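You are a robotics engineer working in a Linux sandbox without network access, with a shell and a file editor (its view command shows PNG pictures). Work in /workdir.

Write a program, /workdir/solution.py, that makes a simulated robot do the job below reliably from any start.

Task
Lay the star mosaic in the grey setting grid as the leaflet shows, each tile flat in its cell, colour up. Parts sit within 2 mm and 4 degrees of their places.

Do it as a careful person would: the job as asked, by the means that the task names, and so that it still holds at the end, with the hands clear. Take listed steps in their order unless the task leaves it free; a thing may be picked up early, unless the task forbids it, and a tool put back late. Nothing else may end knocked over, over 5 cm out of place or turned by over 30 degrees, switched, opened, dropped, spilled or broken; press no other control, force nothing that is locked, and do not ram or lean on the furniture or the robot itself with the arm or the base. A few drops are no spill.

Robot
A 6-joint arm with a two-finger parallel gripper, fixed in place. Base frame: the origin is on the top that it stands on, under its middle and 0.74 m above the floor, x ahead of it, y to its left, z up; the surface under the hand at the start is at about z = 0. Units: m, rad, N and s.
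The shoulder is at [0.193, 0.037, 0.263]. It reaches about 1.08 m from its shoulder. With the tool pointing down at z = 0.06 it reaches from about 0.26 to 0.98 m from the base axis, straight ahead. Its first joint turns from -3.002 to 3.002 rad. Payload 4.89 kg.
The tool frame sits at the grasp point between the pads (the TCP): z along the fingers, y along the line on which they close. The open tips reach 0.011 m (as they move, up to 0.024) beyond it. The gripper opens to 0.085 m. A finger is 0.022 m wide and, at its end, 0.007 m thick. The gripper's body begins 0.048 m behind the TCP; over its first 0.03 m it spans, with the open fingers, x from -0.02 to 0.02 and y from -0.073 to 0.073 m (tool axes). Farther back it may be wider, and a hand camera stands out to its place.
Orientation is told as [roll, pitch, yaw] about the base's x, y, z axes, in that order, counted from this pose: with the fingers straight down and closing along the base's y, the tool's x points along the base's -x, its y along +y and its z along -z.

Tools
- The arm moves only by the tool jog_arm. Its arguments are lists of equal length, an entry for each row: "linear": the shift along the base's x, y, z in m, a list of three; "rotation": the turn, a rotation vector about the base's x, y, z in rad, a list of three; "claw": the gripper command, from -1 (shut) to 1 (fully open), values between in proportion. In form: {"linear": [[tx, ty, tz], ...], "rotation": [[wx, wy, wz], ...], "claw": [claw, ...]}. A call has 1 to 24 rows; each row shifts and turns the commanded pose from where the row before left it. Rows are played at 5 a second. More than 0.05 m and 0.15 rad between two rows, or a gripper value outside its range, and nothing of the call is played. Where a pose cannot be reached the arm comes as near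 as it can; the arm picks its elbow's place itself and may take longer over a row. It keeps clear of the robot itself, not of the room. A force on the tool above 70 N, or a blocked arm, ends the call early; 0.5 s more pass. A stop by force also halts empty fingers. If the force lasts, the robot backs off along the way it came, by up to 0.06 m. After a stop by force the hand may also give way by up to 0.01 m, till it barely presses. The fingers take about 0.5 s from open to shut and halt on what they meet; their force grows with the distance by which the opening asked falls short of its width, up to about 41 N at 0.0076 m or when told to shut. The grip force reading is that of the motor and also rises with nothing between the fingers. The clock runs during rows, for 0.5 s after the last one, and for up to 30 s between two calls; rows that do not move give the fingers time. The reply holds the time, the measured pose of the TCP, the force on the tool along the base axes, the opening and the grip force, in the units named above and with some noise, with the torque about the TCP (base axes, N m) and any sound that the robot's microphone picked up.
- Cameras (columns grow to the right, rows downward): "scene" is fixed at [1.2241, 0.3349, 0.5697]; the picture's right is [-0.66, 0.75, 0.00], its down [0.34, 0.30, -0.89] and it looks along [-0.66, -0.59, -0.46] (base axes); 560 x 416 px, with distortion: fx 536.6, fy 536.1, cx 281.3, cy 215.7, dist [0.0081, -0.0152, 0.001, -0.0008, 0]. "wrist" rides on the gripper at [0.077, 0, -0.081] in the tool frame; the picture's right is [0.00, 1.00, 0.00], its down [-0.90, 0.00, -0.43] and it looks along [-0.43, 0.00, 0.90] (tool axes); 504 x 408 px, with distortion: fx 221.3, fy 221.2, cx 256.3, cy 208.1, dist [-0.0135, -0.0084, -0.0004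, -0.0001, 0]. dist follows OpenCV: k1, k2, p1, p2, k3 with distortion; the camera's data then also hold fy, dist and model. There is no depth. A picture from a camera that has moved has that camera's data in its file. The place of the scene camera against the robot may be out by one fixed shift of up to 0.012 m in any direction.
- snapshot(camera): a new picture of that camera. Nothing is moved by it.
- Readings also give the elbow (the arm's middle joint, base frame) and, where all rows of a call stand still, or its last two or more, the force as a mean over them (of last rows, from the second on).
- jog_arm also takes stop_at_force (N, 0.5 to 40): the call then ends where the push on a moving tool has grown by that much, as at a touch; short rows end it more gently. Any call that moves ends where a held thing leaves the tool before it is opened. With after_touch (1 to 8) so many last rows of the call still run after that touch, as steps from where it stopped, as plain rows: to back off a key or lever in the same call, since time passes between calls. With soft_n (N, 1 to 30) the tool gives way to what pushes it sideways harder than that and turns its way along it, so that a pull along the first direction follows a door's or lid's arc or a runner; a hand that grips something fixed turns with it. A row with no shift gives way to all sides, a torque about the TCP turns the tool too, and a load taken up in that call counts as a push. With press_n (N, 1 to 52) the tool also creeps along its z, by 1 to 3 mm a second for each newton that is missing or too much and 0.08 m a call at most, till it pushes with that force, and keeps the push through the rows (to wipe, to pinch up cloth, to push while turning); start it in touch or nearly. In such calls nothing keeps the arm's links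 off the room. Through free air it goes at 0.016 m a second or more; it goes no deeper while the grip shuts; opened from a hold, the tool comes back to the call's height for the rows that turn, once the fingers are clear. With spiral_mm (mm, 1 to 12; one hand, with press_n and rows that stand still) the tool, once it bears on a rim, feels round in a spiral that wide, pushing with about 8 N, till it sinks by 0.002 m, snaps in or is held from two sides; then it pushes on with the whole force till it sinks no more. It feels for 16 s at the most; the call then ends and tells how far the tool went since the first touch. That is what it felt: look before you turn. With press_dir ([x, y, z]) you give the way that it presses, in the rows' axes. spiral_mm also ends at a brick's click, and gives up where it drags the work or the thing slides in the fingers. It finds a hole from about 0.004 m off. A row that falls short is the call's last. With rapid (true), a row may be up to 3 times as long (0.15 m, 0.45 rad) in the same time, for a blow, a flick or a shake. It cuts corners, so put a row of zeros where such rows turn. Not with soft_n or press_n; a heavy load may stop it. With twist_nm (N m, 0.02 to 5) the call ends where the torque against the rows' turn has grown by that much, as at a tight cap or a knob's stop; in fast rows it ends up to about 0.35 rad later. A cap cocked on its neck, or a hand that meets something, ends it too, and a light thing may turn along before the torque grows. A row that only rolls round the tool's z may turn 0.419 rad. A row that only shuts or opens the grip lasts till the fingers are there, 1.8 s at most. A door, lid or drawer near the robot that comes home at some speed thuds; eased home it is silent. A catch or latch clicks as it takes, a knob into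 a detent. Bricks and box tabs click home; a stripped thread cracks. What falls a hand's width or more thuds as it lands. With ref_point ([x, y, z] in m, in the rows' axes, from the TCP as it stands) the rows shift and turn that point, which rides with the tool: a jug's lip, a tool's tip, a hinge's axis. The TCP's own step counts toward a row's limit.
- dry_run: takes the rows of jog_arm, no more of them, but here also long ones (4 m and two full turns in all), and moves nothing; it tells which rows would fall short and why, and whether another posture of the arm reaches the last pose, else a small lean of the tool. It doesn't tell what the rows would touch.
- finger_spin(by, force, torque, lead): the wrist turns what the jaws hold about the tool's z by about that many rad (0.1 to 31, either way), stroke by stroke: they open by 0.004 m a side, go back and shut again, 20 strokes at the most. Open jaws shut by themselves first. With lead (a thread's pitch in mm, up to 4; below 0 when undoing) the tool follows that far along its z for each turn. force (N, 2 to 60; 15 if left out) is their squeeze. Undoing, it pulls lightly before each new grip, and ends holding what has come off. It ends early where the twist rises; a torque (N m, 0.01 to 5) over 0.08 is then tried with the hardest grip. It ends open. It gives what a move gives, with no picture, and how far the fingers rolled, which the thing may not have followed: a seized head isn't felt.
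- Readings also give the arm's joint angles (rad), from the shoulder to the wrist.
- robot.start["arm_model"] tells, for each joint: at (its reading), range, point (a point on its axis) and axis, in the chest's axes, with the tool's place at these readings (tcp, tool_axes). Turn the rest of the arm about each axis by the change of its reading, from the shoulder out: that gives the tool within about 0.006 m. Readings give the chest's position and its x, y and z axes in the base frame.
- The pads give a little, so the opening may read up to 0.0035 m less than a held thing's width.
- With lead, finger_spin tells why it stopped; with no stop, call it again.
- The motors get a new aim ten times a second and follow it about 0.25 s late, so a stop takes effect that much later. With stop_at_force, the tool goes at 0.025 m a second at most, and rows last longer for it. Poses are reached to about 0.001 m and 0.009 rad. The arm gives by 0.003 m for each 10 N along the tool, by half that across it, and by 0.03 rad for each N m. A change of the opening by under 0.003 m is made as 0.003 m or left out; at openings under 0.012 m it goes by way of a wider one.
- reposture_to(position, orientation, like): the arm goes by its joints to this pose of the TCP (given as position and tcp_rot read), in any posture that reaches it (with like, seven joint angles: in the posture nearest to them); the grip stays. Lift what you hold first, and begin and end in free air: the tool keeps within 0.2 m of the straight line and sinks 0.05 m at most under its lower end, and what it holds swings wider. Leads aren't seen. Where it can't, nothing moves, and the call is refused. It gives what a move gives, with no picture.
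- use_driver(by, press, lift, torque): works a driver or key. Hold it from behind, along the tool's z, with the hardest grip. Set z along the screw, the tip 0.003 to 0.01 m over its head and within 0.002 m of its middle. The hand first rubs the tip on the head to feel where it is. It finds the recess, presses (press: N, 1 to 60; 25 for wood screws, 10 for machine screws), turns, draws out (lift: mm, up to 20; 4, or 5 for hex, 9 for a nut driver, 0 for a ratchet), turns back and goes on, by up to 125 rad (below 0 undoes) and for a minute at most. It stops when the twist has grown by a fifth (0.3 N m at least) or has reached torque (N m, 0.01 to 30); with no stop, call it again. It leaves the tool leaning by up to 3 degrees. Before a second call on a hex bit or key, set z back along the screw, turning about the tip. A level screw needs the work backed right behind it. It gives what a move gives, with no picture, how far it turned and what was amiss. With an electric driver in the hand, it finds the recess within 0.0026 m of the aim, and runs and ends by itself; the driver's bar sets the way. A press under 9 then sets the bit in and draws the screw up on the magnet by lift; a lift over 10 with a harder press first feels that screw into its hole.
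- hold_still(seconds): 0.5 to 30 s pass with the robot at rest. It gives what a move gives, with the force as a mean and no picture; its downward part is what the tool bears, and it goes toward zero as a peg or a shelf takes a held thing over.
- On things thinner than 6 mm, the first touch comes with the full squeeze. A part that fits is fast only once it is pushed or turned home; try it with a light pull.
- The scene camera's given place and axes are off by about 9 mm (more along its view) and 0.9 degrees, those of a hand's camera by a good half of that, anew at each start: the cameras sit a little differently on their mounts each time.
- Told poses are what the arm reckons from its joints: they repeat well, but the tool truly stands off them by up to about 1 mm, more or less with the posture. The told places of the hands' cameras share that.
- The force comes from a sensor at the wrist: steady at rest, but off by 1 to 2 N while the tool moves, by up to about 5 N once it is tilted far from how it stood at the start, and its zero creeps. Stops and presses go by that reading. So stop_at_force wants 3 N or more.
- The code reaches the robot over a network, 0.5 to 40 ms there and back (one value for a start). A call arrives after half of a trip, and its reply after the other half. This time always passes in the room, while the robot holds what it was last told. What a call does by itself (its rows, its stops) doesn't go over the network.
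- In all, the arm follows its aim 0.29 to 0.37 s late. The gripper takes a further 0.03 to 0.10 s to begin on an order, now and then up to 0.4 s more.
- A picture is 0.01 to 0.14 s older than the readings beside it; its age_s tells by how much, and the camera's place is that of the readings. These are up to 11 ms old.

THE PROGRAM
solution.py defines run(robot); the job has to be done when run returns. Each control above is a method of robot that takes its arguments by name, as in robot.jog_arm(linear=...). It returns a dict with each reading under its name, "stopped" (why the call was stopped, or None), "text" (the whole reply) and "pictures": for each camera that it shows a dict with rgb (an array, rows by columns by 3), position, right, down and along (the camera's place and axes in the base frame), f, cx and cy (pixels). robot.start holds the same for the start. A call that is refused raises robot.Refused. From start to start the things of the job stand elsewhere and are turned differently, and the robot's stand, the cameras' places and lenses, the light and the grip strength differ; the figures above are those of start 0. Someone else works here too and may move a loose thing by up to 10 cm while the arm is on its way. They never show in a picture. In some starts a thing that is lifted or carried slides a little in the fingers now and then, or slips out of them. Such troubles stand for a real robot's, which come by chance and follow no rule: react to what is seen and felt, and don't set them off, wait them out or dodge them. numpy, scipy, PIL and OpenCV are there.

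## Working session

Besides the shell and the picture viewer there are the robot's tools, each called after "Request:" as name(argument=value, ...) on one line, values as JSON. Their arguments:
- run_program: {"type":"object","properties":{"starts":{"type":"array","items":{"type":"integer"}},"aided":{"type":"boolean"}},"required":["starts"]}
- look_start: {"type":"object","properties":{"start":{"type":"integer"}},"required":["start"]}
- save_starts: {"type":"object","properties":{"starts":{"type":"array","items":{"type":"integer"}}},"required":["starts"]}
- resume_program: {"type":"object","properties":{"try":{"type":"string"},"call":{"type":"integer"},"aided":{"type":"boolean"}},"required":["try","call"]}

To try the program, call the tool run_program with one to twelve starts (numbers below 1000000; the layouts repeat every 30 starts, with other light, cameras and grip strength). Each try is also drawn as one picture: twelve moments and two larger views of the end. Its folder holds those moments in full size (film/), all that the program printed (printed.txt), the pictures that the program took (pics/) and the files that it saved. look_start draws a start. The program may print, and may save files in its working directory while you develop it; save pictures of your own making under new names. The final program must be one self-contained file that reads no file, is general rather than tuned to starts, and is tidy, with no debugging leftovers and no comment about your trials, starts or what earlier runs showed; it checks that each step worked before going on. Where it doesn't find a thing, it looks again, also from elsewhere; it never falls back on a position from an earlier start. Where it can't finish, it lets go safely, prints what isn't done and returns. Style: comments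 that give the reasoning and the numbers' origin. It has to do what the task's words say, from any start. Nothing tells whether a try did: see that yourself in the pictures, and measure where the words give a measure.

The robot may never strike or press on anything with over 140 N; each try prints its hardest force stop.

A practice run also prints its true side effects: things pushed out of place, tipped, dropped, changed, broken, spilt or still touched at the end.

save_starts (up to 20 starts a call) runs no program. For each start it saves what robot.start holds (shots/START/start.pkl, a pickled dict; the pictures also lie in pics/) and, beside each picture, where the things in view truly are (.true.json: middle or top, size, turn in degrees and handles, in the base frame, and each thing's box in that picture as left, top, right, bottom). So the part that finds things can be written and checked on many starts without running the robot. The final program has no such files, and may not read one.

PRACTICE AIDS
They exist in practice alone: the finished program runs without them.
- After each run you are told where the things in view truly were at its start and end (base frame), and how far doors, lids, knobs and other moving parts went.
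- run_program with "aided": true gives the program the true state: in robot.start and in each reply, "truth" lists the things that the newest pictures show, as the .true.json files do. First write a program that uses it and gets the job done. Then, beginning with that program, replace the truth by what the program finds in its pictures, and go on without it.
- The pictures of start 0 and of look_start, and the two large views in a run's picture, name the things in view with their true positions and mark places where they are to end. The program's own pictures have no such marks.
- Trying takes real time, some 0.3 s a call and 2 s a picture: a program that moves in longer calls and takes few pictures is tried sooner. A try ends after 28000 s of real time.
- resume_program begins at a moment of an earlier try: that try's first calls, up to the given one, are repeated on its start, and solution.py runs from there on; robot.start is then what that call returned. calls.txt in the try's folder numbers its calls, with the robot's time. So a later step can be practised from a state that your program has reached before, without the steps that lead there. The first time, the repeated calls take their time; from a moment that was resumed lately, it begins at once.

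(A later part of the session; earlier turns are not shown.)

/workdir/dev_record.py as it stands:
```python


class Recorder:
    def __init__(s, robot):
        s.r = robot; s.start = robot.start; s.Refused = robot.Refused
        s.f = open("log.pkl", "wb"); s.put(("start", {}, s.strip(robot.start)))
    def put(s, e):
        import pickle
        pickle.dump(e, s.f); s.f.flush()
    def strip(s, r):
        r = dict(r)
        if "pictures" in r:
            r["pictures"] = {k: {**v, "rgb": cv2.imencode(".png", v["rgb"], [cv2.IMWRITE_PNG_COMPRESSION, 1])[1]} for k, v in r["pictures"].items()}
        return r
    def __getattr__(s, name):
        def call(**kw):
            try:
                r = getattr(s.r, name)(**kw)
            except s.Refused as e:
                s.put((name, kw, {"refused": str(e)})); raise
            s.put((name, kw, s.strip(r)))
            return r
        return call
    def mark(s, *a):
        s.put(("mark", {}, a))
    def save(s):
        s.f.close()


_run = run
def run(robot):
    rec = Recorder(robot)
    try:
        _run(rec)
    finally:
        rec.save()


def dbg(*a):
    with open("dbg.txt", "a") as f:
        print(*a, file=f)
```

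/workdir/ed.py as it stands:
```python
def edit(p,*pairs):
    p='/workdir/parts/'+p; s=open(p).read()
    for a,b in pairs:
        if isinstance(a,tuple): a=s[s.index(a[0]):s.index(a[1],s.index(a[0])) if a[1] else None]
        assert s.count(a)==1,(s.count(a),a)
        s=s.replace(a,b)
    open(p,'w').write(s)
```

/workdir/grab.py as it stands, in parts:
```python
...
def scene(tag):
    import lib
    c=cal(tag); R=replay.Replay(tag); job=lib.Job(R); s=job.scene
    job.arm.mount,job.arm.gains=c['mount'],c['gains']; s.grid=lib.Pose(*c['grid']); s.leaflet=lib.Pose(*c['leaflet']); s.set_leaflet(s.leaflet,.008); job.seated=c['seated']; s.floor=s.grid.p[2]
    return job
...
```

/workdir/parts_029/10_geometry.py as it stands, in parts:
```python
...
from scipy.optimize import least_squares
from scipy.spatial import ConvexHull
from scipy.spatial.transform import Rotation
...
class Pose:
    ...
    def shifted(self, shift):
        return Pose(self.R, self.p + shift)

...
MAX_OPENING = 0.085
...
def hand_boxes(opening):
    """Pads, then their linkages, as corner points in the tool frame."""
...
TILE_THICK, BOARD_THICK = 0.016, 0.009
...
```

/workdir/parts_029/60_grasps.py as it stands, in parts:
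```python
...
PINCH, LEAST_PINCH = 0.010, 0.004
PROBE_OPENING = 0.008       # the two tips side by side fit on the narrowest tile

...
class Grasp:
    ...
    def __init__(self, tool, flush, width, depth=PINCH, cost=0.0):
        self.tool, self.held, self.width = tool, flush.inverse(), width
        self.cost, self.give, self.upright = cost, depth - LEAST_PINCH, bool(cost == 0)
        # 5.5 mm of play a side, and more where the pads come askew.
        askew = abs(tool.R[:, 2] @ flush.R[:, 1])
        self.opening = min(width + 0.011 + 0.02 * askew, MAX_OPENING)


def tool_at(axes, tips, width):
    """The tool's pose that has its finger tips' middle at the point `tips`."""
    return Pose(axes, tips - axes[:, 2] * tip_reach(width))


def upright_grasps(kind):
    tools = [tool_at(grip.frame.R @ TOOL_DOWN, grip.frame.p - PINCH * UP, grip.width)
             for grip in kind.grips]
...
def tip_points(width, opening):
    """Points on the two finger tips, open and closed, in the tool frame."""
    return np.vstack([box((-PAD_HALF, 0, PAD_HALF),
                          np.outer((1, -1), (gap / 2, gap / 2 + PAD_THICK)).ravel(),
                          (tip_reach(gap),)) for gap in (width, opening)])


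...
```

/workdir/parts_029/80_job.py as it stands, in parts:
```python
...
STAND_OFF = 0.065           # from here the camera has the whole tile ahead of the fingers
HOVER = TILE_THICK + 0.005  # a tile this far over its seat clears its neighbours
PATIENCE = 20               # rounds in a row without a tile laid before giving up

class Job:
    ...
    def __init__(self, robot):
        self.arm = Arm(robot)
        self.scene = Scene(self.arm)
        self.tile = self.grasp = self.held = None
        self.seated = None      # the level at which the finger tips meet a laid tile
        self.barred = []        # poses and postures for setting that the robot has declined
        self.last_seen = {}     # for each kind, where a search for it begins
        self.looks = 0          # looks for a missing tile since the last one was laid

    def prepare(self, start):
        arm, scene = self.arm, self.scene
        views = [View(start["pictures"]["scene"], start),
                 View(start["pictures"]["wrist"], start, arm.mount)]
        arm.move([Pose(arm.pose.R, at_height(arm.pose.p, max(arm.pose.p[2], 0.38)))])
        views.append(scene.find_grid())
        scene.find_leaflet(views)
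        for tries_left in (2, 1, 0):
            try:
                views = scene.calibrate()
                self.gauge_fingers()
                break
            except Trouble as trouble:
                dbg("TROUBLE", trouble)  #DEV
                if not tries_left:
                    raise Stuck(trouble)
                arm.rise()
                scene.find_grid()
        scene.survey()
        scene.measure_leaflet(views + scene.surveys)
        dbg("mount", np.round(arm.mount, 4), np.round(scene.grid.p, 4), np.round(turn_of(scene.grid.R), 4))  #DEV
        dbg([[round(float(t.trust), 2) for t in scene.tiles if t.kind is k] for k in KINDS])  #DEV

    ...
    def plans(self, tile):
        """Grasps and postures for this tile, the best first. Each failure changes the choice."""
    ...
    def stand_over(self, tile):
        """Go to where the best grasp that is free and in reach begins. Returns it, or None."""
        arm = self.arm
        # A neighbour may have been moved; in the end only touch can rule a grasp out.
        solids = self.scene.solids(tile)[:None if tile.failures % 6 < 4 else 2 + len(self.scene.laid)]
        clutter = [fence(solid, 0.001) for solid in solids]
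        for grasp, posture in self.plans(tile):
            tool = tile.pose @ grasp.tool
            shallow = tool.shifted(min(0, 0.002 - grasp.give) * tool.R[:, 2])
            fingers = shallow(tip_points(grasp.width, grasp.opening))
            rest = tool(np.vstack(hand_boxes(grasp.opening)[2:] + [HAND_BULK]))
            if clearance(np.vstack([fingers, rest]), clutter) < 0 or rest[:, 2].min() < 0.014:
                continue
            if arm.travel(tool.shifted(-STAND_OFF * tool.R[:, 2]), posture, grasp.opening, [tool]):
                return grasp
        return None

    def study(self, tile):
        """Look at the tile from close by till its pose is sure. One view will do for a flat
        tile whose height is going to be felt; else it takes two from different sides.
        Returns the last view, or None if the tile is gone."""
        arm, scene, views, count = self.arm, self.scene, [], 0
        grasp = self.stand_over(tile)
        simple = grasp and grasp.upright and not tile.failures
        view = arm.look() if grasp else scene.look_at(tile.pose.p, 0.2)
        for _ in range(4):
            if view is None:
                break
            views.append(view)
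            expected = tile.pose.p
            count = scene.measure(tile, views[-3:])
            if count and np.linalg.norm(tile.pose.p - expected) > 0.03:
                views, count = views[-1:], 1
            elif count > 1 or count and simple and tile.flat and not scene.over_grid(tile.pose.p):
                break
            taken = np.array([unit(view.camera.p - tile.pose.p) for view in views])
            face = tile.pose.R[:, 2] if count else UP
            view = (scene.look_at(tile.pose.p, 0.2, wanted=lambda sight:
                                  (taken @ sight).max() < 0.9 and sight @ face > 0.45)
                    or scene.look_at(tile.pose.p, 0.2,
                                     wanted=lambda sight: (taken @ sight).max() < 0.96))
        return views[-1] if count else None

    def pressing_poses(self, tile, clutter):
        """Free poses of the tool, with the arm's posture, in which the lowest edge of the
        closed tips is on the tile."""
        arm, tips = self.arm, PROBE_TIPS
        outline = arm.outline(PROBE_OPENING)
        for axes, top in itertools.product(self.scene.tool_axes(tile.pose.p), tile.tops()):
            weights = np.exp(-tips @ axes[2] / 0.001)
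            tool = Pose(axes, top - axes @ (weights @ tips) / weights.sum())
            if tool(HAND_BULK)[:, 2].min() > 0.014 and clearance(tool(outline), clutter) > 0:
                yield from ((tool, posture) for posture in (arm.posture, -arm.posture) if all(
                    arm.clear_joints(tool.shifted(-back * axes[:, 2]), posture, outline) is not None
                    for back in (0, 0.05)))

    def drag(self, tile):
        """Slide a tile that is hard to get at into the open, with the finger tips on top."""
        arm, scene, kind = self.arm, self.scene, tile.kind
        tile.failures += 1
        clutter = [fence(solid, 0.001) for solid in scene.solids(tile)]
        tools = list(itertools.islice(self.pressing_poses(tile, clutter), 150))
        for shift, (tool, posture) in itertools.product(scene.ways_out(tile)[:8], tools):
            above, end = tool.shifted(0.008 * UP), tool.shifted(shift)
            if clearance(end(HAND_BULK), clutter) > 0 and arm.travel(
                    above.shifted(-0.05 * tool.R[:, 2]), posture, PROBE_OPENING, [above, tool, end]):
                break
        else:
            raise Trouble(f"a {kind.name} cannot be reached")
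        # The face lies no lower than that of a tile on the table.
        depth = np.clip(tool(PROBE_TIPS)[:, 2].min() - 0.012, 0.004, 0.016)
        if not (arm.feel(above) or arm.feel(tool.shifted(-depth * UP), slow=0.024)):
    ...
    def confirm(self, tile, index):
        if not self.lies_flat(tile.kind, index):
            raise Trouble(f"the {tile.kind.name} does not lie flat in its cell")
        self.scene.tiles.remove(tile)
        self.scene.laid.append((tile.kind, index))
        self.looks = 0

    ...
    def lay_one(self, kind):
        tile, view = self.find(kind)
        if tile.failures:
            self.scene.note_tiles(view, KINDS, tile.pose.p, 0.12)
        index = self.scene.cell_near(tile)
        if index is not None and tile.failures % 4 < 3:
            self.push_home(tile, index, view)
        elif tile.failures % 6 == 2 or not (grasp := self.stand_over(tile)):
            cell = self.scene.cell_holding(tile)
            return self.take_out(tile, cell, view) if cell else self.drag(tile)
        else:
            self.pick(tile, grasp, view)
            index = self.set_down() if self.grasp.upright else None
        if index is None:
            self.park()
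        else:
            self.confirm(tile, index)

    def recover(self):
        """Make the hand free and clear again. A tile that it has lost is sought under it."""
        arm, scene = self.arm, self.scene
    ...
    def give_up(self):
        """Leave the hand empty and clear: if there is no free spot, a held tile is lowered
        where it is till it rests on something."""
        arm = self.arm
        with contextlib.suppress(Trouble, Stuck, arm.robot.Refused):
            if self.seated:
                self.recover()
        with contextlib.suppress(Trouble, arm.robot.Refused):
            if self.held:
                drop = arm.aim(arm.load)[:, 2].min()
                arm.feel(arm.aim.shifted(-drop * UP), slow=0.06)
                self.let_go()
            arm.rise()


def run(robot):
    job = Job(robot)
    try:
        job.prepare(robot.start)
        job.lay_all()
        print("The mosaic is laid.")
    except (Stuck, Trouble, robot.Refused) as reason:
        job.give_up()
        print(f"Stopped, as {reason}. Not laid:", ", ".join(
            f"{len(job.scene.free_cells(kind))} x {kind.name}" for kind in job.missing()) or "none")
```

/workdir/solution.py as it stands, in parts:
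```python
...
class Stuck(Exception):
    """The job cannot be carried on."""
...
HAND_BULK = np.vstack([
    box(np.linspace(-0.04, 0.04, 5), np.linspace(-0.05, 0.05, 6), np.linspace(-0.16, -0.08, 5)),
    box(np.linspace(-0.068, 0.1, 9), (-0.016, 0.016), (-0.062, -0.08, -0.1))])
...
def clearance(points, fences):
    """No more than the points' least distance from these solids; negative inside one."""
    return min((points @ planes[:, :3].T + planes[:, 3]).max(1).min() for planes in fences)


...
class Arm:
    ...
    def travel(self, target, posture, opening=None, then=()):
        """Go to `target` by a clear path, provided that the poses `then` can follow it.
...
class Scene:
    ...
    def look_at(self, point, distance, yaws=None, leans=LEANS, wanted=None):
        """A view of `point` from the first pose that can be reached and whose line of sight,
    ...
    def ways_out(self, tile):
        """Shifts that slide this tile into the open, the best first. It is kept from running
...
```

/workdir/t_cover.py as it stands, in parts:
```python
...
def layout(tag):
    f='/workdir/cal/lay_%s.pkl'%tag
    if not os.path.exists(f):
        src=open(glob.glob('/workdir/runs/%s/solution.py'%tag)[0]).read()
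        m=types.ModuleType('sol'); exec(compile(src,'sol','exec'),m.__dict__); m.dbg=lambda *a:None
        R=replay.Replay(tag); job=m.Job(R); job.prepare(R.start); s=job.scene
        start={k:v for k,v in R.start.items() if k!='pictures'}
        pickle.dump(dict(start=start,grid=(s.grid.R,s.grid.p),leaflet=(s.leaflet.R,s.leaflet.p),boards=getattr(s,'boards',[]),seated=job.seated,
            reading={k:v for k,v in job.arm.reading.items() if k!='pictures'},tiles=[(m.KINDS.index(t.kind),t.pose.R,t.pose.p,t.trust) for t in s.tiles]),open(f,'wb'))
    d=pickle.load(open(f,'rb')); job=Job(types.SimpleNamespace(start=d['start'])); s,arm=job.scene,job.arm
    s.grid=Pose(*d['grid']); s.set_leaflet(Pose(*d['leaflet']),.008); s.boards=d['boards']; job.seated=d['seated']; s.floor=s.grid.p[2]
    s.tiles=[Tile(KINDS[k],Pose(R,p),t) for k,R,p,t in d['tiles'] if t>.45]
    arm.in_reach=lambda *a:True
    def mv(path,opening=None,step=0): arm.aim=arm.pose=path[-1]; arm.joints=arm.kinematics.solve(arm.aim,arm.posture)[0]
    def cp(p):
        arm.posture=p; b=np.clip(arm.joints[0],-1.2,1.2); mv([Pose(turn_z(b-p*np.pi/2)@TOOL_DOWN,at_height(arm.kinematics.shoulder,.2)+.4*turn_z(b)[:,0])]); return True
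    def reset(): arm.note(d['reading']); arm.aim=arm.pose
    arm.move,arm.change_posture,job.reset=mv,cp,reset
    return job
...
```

```bash
cd /workdir; cat > /tmp/e.py <<'EOF'
from ed import edit
edit('80_job.py',
(("        for grasp, posture in self.plans(tile):\n            tool = tile.pose @ grasp.tool\n", "    def study(self, tile):"),
'''        for grasp, posture in self.plans(tile):
            tool = tile.pose @ grasp.tool
            # In a tight place, and at every other try, the fingers open 3 mm less to each side.
            openings = [opening for opening in (grasp.opening, grasp.opening - 0.006)
                        if grasp.has_room(tool, opening, clutter)]
            if openings:
                opening = openings[tile.failures % len(openings)]
                if arm.travel(tool.shifted(-STAND_OFF * tool.R[:, 2]), posture, opening, [tool]):
                    grasp.opening = opening
                    return grasp
        return None

'''),
('''        for shift, (tool, posture) in itertools.product(scene.ways_out(tile)[:8], tools):
            above, end''','''        ways = sorted(itertools.product(scene.ways_out(tile)[:8], tools),
                      key=lambda way: way[1][1] != arm.posture)
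        for shift, (tool, posture) in ways:
            above, end'''),
('PATIENCE = 20 ','PATIENCE = 30 '),
('''                    self.confirm(tile, index)

    def missing''','''                    self.confirm(tile, index)
        scene.look_at(scene.grid.p, 0.3)        # this leaves the hand well clear of it

    def missing'''),
('''            except Trouble as trouble:
                dbg("TROUBLE", trouble)  #DEV
                troubled = True
            except (TypeError, ValueError, IndexError, AttributeError, NameError, cv2.error):  #DEV
                import traceback; dbg("TROUBLE BUG", traceback.format_exc()[-700:]); troubled = True  #DEV
''','''            except self.setbacks:
                dbg_trouble()  #DEV
                troubled = True
'''),
('''            except Trouble as trouble:
                dbg("TROUBLE", trouble)  #DEV
                if not tries_left:
                    raise Stuck(trouble)
''','''            except self.setbacks:
                dbg_trouble()  #DEV
                if not tries_left:
                    raise
'''),
('''        self.looks = 0          # looks for a missing tile since the last one was laid
''','''        self.looks = 0          # looks for a missing tile since the last one was laid
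        # A picture that gives a fit nothing to work on is a setback like any other.
        self.setbacks = (Trouble, robot.Refused, ValueError, IndexError, QhullError, cv2.error)
'''),
('with contextlib.suppress(Trouble, Stuck, arm.robot.Refused):','with contextlib.suppress(Stuck, *self.setbacks):'),
('with contextlib.suppress(Trouble, arm.robot.Refused):','with contextlib.suppress(*self.setbacks):'),
('except (Stuck, Trouble, robot.Refused) as reason:','except (Stuck, *job.setbacks) as reason:'),
)
edit('60_grasps.py',
('''        self.opening = min(width + 0.011 + 0.02 * askew, MAX_OPENING)
''','''        self.opening = min(width + 0.011 + 0.02 * askew, MAX_OPENING)

    def has_room(self, tool, opening, clutter):
        """Whether the hand, so far open, gets to 2 mm more than the least pinch. The fingers
        thicken above their ends, for which 1.5 mm is allowed."""
        shallow = tool.shifted(min(0, 0.002 - self.give) * tool.R[:, 2])
        fingers = shallow(tip_points(self.width, opening + 0.003))
        rest = tool(np.vstack(hand_boxes(opening)[2:] + [HAND_BULK]))
        return clearance(np.vstack([fingers, rest]), clutter) > 0 and rest[:, 2].min() > HAND_FLOOR
'''),
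('''PROBE_OPENING = 0.008 ''','''HAND_FLOOR = BOARD_THICK + 0.005    # all of the hand but its fingers stays above this
PROBE_OPENING = 0.008 '''))
edit('80_job.py',('tool(HAND_BULK)[:, 2].min() > 0.014','tool(HAND_BULK)[:, 2].min() > HAND_FLOOR'))
edit('10_geometry.py',('from scipy.spatial import ConvexHull','from scipy.spatial import ConvexHull, QhullError'))
EOF
python /tmp/e.py; cat >> dev_record.py <<'EOF'


def dbg_trouble():
    import sys, traceback
    e = sys.exc_info()[1]
    dbg("TROUBLE", e) if isinstance(e, Trouble) else dbg("TROUBLE BUG", traceback.format_exc()[-900:])
EOF
cat > final.sh <<'EOF'
# final.sh: solution.py without the practice lines
cd /workdir; cat parts/[0-9]*.py | grep -v '#DEV$' | python -c "
import sys,re
s=sys.stdin.read()
s=re.sub(r'\n\n\n(    def )',r'\n\n\1',s)
open('solution.py','w').write(s)"
EOF
sh final.sh; python -c "import solution, scipy; print(scipy.__version__)"; python -m pyflakes solution.py; python -m pycodestyle --max-line-length=100 solution.py | head; awk 'length>100 {print FILENAME": "FNR": "length}' parts/*.py | wc -l;  awk 'length>100' solution.py | wc -l; cat parts/20_kinematics.py parts/40_grid.py
```

```text
1.16.1
38
27


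# ---------------------------------------------------------------- kinematics
OUTWARD, INWARD = 1, -1     # the hand stands beyond the wrist, or is folded in before it


class Kinematics:
    """The arm's joints in closed form, with the link lengths taken from its own model."""

    def __init__(self, start):
        model = start["arm_model"]
        axes = np.array(model["axis"], float)
        self.used = np.flatnonzero(np.linalg.norm(axes, axis=1) > 0.5)
        self.count = len(axes)
        points, axes = np.array(model["point"])[self.used], axes[self.used]
        self.low, self.high = np.array(model["range"])[self.used].T
        self.shoulder = points[0] + start["chest position"]
        self.upper, self.fore = (np.linalg.norm(np.cross(points[k + 1] - points[k], axes[1]))
                                 for k in (1, 2))
        self.aside = (points[4] - points[0]) @ axes[1]
        self.wrist = abs((points[5] - points[4]) @ axes[4])
        self.hand = (model["tcp"] - points[4]) @ axes[5]

    def solve(self, pose, posture):
        """Joint angles (elbow up) and the places of the elbow and of the three wrist joints,
        or None where the links cannot meet."""
        x, z = pose.R[:, 0], pose.R[:, 2]
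        last = pose.p - self.hand * z
        dx, dy, _ = last - self.shoulder
        radius = np.hypot(dx, dy)
        if radius <= self.aside:
            return None
        swing = np.arctan2(dy, dx) - np.arcsin(self.aside / radius)
        ahead = np.array([np.cos(swing), np.sin(swing), 0.0])
        side = np.array([-ahead[1], ahead[0], 0.0])
        axis = posture * unit(np.cross(side, z))
        middle = last + self.wrist * axis
        first = middle - self.aside * side
        out, up = (first - self.shoulder) @ ahead, first[2] - self.shoulder[2]
        cosine = (out ** 2 + up ** 2 - self.upper ** 2 - self.fore ** 2) / (
            2 * self.upper * self.fore)
        if abs(cosine) >= 1:
            return None
        bend = np.arccos(cosine)
        lift = np.arctan2(out, up) - np.arctan2(self.fore * np.sin(bend),
                                                self.upper + self.fore * cosine)
        centre = (self.low[3] + self.high[3]) / 2
        pitch = centre + wrap(lift + bend - np.arctan2(axis[2], -axis @ ahead) - centre)
        roll = np.arctan2(np.cross(axis, x) @ z, axis @ x)
        joints = np.array([swing, lift, bend, pitch, posture * angle_of(side @ z), roll])
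        elbow = self.shoulder + self.upper * (np.sin(lift) * ahead + np.cos(lift) * UP)
        return joints, np.array([elbow, first, middle, last])

    def pose_at(self, joints):
        swing, lift, bend, pitch, fold, roll = joints
        ahead = np.array([np.cos(swing), np.sin(swing), 0.0])
        side = np.array([-ahead[1], ahead[0], 0.0])
        first = self.shoulder + sum(length * (np.sin(angle) * ahead + np.cos(angle) * UP)
                                    for length, angle in ((self.upper, lift),
                                                          (self.fore, lift + bend)))
        axis = -np.cos(lift + bend - pitch) * ahead + np.sin(lift + bend - pitch) * UP
        z = np.cos(fold) * side + np.sin(fold) * np.cross(axis, side)
        x = np.cos(roll) * axis + np.sin(roll) * np.cross(z, axis)
        return Pose(np.column_stack([x, np.cross(z, x), z]),
                    first + self.aside * side - self.wrist * axis + self.hand * z)

    def allows(self, joints):
        """Inside the ranges with a margin. The elbow stays 0.15 rad from straight, and short
        of 2.75 rad, just past which the wrist meets the shoulder. The upper arm leans back
        by 0.22 rad at the most, as the robot keeps it off the pole behind."""
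        return (np.all(joints > self.low + 0.08) and np.all(joints < self.high - 0.08)
                and joints[1] > -0.22 and 0.15 < joints[2] < 2.75
                and 0.45 < abs(joints[4]) < np.pi - 0.45 and abs(joints[5]) < 2.9)

    def as_read(self, joints):
        reading = np.zeros(self.count)
        reading[self.used] = joints
        return reading.tolist()


# ---------------------------------------------------------------- finding the grid
RIB_EDGE, PLATE_EDGE, WOOD_EDGE = 0, 1, 2


def grid_edges():
    """Sample points on the grid's edges: foot, crest, outward direction and sort of edge.
    A rib shows as a dark band, bounded on each side by its foot or its crest."""
    rows = []
    for start, end in at_height(RIBS, 0.0):
        for outward in np.outer((1, -1), np.cross(unit(end - start), UP)):
            for share in np.linspace(0.22, 0.78, max(2, int(np.linalg.norm(end - start) / 0.008))):
                point = start + share * (end - start)
                rows.append((point + RIB_FOOT * outward,
                             point + RIB_TOP * outward + RIB_HIGH * UP, outward, RIB_EDGE))
    for sort, half, z in ((PLATE_EDGE, PLATE_HALF, 0.0), (WOOD_EDGE, WOOD_HALF, -WOOD_BELOW)):
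        for y in np.linspace(-0.93, 0.93, 24) * half:
            rows.append(((half, y, z), (half, y, z), (1, 0, 0), sort))
    feet, crests, outwards, sorts = (np.array(column, float) for column in zip(*rows))
    return [np.vstack([part @ quarter.T for quarter in QUARTERS])
            for part in (feet, crests, outwards)] + [np.tile(sorts, 4)]


GRID_EDGES = grid_edges()


def grid_matches(view, grid, hidden, reach):
    """Seek each edge point within `reach` px of where the grid's pose puts it.
    Returns (model points, pixels found, normals) and the number of points sought."""
    feet, crests, outwards, sorts = GRID_EDGES
    world, outward = grid(feet), outwards @ grid.R.T
    normals = view.across(world, outward, np.cross(outward, UP))
    by_crest = ((view.project(grid(crests)) - view.project(world)) * normals).sum(1) > 0
    points = np.where(by_crest[:, None], crests, feet)
    pixels = view.project(grid(points))
    sight = view.camera.p - world
    # The plate's and the wood's edges are sharp only where their side walls face away.
    sought = (view.shows(pixels, hidden) & (unit(sight)[:, 2] > 0.45)
              & ((sorts == RIB_EDGE) | ((sight * outward).sum(1) < -0.01)))
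    points, pixels, normals, sorts = (a[sought] for a in (points, pixels, normals, sorts))
    if len(points) == 0:
        return (points, pixels, normals), 0
    steps = profile_steps(reach)
    rgb = view.profiles(view.rgb, pixels, normals, steps)
    # Outward, the floor is lighter than a rib, wood less blue than the plate, and the table
    # less yellow than the wood, in shadow and in glare alike.
    weights = np.array([(1 / 3, 1 / 3, 1 / 3), (0.5, 0, -1), (0, -1, 0.5)])[sorts.astype(int)]
    rising = (rgb * weights[:, None]).sum(2)
    slopes = rising[:, 4:] - rising[:, :-4]
    place, height, is_peak = peak_places(slopes, steps, slopes.argmax(1))
    found = is_peak & (height > 4)
    return (points[found], (pixels + place[:, None] * normals)[found], normals[found]), len(points)


def misfits(view, matches, pose, camera=None):
    points, pixels, normals = matches
    return ((view.project(pose(points), camera) - pixels) * normals).sum(1)


def refine_grid(view, grid, hidden, reaches, spread):
    """The grid's yaw, x, y and z from one view, held to `grid` within about `spread`.
    Also returns the share and the number of the edge points that then fit."""
    prior, step = grid, np.zeros(4)
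    scale = np.array([spread / PLATE_HALF, spread, spread, spread / 5])
    hidden = grown(hidden, 3)
    for reach in reaches:
        matches, sought = grid_matches(view, grid, hidden, reach)
        if len(matches[0]) < 12:
            return prior, 0.0, 0

        def residuals(x):
            pose = prior.nudged(np.r_[0, 0, x * scale])
            return np.r_[misfits(view, matches, pose) / max(0.3, reach / 4), x]

        fit = least_squares(residuals, step, loss="cauchy")
        step = fit.x
        grid = prior.nudged(np.r_[0, 0, step * scale])
    fitting = int((np.abs(misfits(view, matches, grid)) < 0.7).sum())
    return grid, fitting / sought, fitting


def grid_drawing(laid, yaw, step):
    """The grid as seen from above with the tiles `laid` in it, in rough colours."""
    fine = step / 3
    half = 3 * int(0.124 / step) + 1
    image = np.full((2 * half + 1, 2 * half + 1, 3), (85, 62, 52), np.float32)

    def spots(points):
        return np.int32(((at_height(points, 0) @ turn_z(yaw).T)[:, :2] / fine + half) * 8)

    for size, rgb in ((WOOD_HALF, (135, 110, 75)), (PLATE_HALF, (150, 150, 140))):
        square = size * np.array([(1, 1), (-1, 1), (-1, -1), (1, -1)])
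        cv2.fillConvexPoly(image, spots(square), rgb, shift=3)
    for kind, index in laid:
        cv2.fillConvexPoly(image, spots(kind.cells[index](kind.corners)), kind.rgb.tolist(),
                           shift=3)
    ribs = [spots(at_height(rib, 0) @ quarter.T) for quarter in QUARTERS for rib in RIBS]
    cv2.polylines(image, ribs, False, (45, 45, 45), max(1, round(0.003 / fine)), shift=3)
    return cv2.resize(image, None, fx=1 / 3, fy=1 / 3, interpolation=cv2.INTER_AREA)


def detail(image, valid=None):
    """What is left of a picture without its slow shading, on a ratio scale."""
    image = np.log(np.maximum(image, 0) + 20)
    weight = np.ones(image.shape[:2], np.float32) if valid is None else np.float32(valid)
    weight = weight[..., None]
    level = cv2.GaussianBlur(image * weight, (0, 0), 3) / (
        cv2.GaussianBlur(weight, (0, 0), 3)[..., None] + 1e-6)
    return cv2.GaussianBlur((image - level) * weight, (0, 0), 0.7)


def search_grid(view, laid, yaws):
    """Slide a drawing of the grid over the flattened picture. Returns its pose, or None."""
    step = 0.0025
    below = view.on_level([view.centre], FLOOR_Z)[0]
    flat, valid, world = view.from_above(view.rgb, view.hand, below, 0.6, step,
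                                         FLOOR_Z + RIB_HIGH / 2)
    flat = detail(flat, valid)
    best = (0.0,)
    for yaw in yaws:
        drawing = detail(grid_drawing(laid, yaw, step))
        # A floor under the picture's energy keeps blank regions from scoring.
        energy = cv2.matchTemplate((flat ** 2).sum(2), np.ones(drawing.shape[:2], np.float32),
                                   cv2.TM_CCORR)
        own = (drawing ** 2).sum()
        scores = cv2.matchTemplate(flat, drawing, cv2.TM_CCORR) / np.sqrt(
            own * np.maximum(energy, 0.05 * own))
        row, column = np.unravel_index(scores.argmax(), scores.shape)
        half = drawing.shape[0] // 2
        best = max(best, (scores[row, column], yaw, *world[row + half, column + half, :2]))
    if best[0] < 0.3:
        return None
    return flat_pose([best[2], best[3], FLOOR_Z], best[1])


def calibrate(views, grid, mount):
    """The camera's mount and the grid's pose that fit all these views of the empty grid.
    Also returns the share of the edge points that fit."""
    x = np.r_[mount, np.zeros(6)]
    # Priors: the stated errors of the mount; the grid is level and at its height to a hair.
    scale = np.array([0.015] * 3 + [0.007] * 3 + [0.002, 0.002, 1, 1, 1, 0.002])
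    matches = []
    for view in views:
        view.set_mount(mount)
        # The mount's error can put the grid several ribs off, so each view finds it by itself.
        own = search_grid(view, [], [grid.yaw]) or grid
        own = refine_grid(view, own, grown(view.hand, 8), (7, 4, 2.5), 0.02)[0]
        matches.append(grid_matches(view, own, grown(view.hand, 12), 2.5)[0])
    for reach in (4, 2.5, 1.5, 1.5):
        def residuals(x):
            pose = grid.nudged(x[6:])
            return np.concatenate([misfits(view, own, pose, view.told.nudged(x[:6]))
                                   / max(0.3, reach / 4) for view, own in zip(views, matches)]
                                  + [3 * x / scale])

        x = least_squares(residuals, x, loss="soft_l1", x_scale=1e-3).x
        for view in views:
            view.set_mount(x[:6])
        found = [grid_matches(view, grid.nudged(x[6:]), grown(view.hand, 4), reach)
                 for view in views]
        matches = [own for own, _ in found]
    grid = grid.nudged(x[6:])
    fitting = sum((np.abs(misfits(view, own, grid)) < 0.7).sum()
                  for view, own in zip(views, matches))
    return x[:6], grid, fitting / max(1, sum(sought for _, sought in found))


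def white_balance(views, grid):
    """Gains for red, green and blue that make the floor of the empty grid a neutral grey."""
    spots = grid(np.array([cell.p * [1, 1, 0] for kind in KINDS for cell in kind.cells]))
    shares = []
    for view in views:
        pixels = view.project(spots)
        columns, rows = np.rint(pixels[view.shows(pixels, grown(view.hand, 8))]).astype(int).T
        colours = cv2.blur(view.rgb, (5, 5))[rows, columns]
        shares.append(colours / colours.mean(1, keepdims=True))
    return 1 / np.median(np.vstack(shares), 0)
python3.13: No module named pyflakes
python3.13: No module named pycodestyle
```

```bash
cd /workdir; ls; cat final.sh; cat build.sh; cat ed.py; wc -l parts/*.py; awk 'length>100 {print FILENAME": "FNR": "length}' solution.py
```

```text
build.sh
cal
dev_record.py
ed.py
exp1.py
exp2.py
exp3.py
exp4.py
exp5.py
exp6.py
exp7.py
exp8.py
exp9.py
explore_lib.py
final.sh
gfit.py
gfit2.py
gfit3.py
grab.py
hook.py
k.py
lib.py
mkres.py
mkset.py
mont.py
nb.py
parts
parts_017
parts_018
parts_019
parts_020
parts_021
parts_021b
parts_022
parts_023
parts_024
parts_029
pics
replay.py
res151.py
res154.py
runs
shots
sm.py
sm2.py
solution.py
start0
t_board.py
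t_body.py
t_cal.py
t_cal2.py
t_calls.py
t_cover.py
t_crop.py
t_dry.py
t_edge.py
t_end.py
t_fit.py
t_g.py
t_ghost.py
t_grasp.py
t_hue.py
t_land.py
t_land2.py
t_leaf.py
t_ms.py
t_nb.py
t_new.py
t_new2.py
t_new3.py
t_pics.py
t_rep.py
t_rep2.py
t_roll.py
t_room.py
t_short.py
t_slab.py
t_slips.py
t_snaps.py
t_survey.py
t_tile.py
t_white.py
t_white2.py
t_why.py
t_x.py
t_z.py
t_zoom.py
truth.py
tset.py
v
# final.sh: solution.py without the practice lines
cd /workdir; cat parts/[0-9]*.py | grep -v '#DEV$' | python -c "
import sys,re
s=sys.stdin.read()
s=re.sub(r'\n\n\n(    def )',r'\n\n\1',s)
open('solution.py','w').write(s)"
# build.sh [experiment file]: lib.py = the parts; solution.py = parts + experiment + recorder
cd /workdir; cat parts/[0-9]*.py > lib.py
cat lib.py $1 dev_record.py > solution.py
def edit(p,*pairs):
    p='/workdir/parts/'+p; s=open(p).read()
    for a,b in pairs:
        if isinstance(a,tuple): a=s[s.index(a[0]):s.index(a[1],s.index(a[0])) if a[1] else None]
        assert s.count(a)==1,(s.count(a),a)
        s=s.replace(a,b)
    open(p,'w').write(s)
   255 parts/10_geometry.py
    78 parts/20_kinematics.py
   150 parts/30_view.py
   178 parts/40_grid.py
   327 parts/45_tiles.py
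   236 parts/50_arm.py
   197 parts/60_grasps.py
   417 parts/70_scene.py
   610 parts/80_job.py
  2448 total
solution.py: 188: 102
solution.py: 451: 102
solution.py: 828: 107
solution.py: 861: 106
solution.py: 867: 109
solution.py: 890: 103
solution.py: 919: 105
solution.py: 920: 103
solution.py: 967: 105
solution.py: 1032: 133
solution.py: 1118: 104
solution.py: 1216: 103
solution.py: 1260: 105
solution.py: 1261: 103
solution.py: 1394: 103
solution.py: 1459: 101
solution.py: 1496: 102
solution.py: 1519: 101
solution.py: 1635: 102
solution.py: 1699: 103
solution.py: 1783: 101
solution.py: 1889: 102
solution.py: 1938: 102
solution.py: 1949: 102
solution.py: 2013: 101
solution.py: 2104: 106
solution.py: 2254: 105
```

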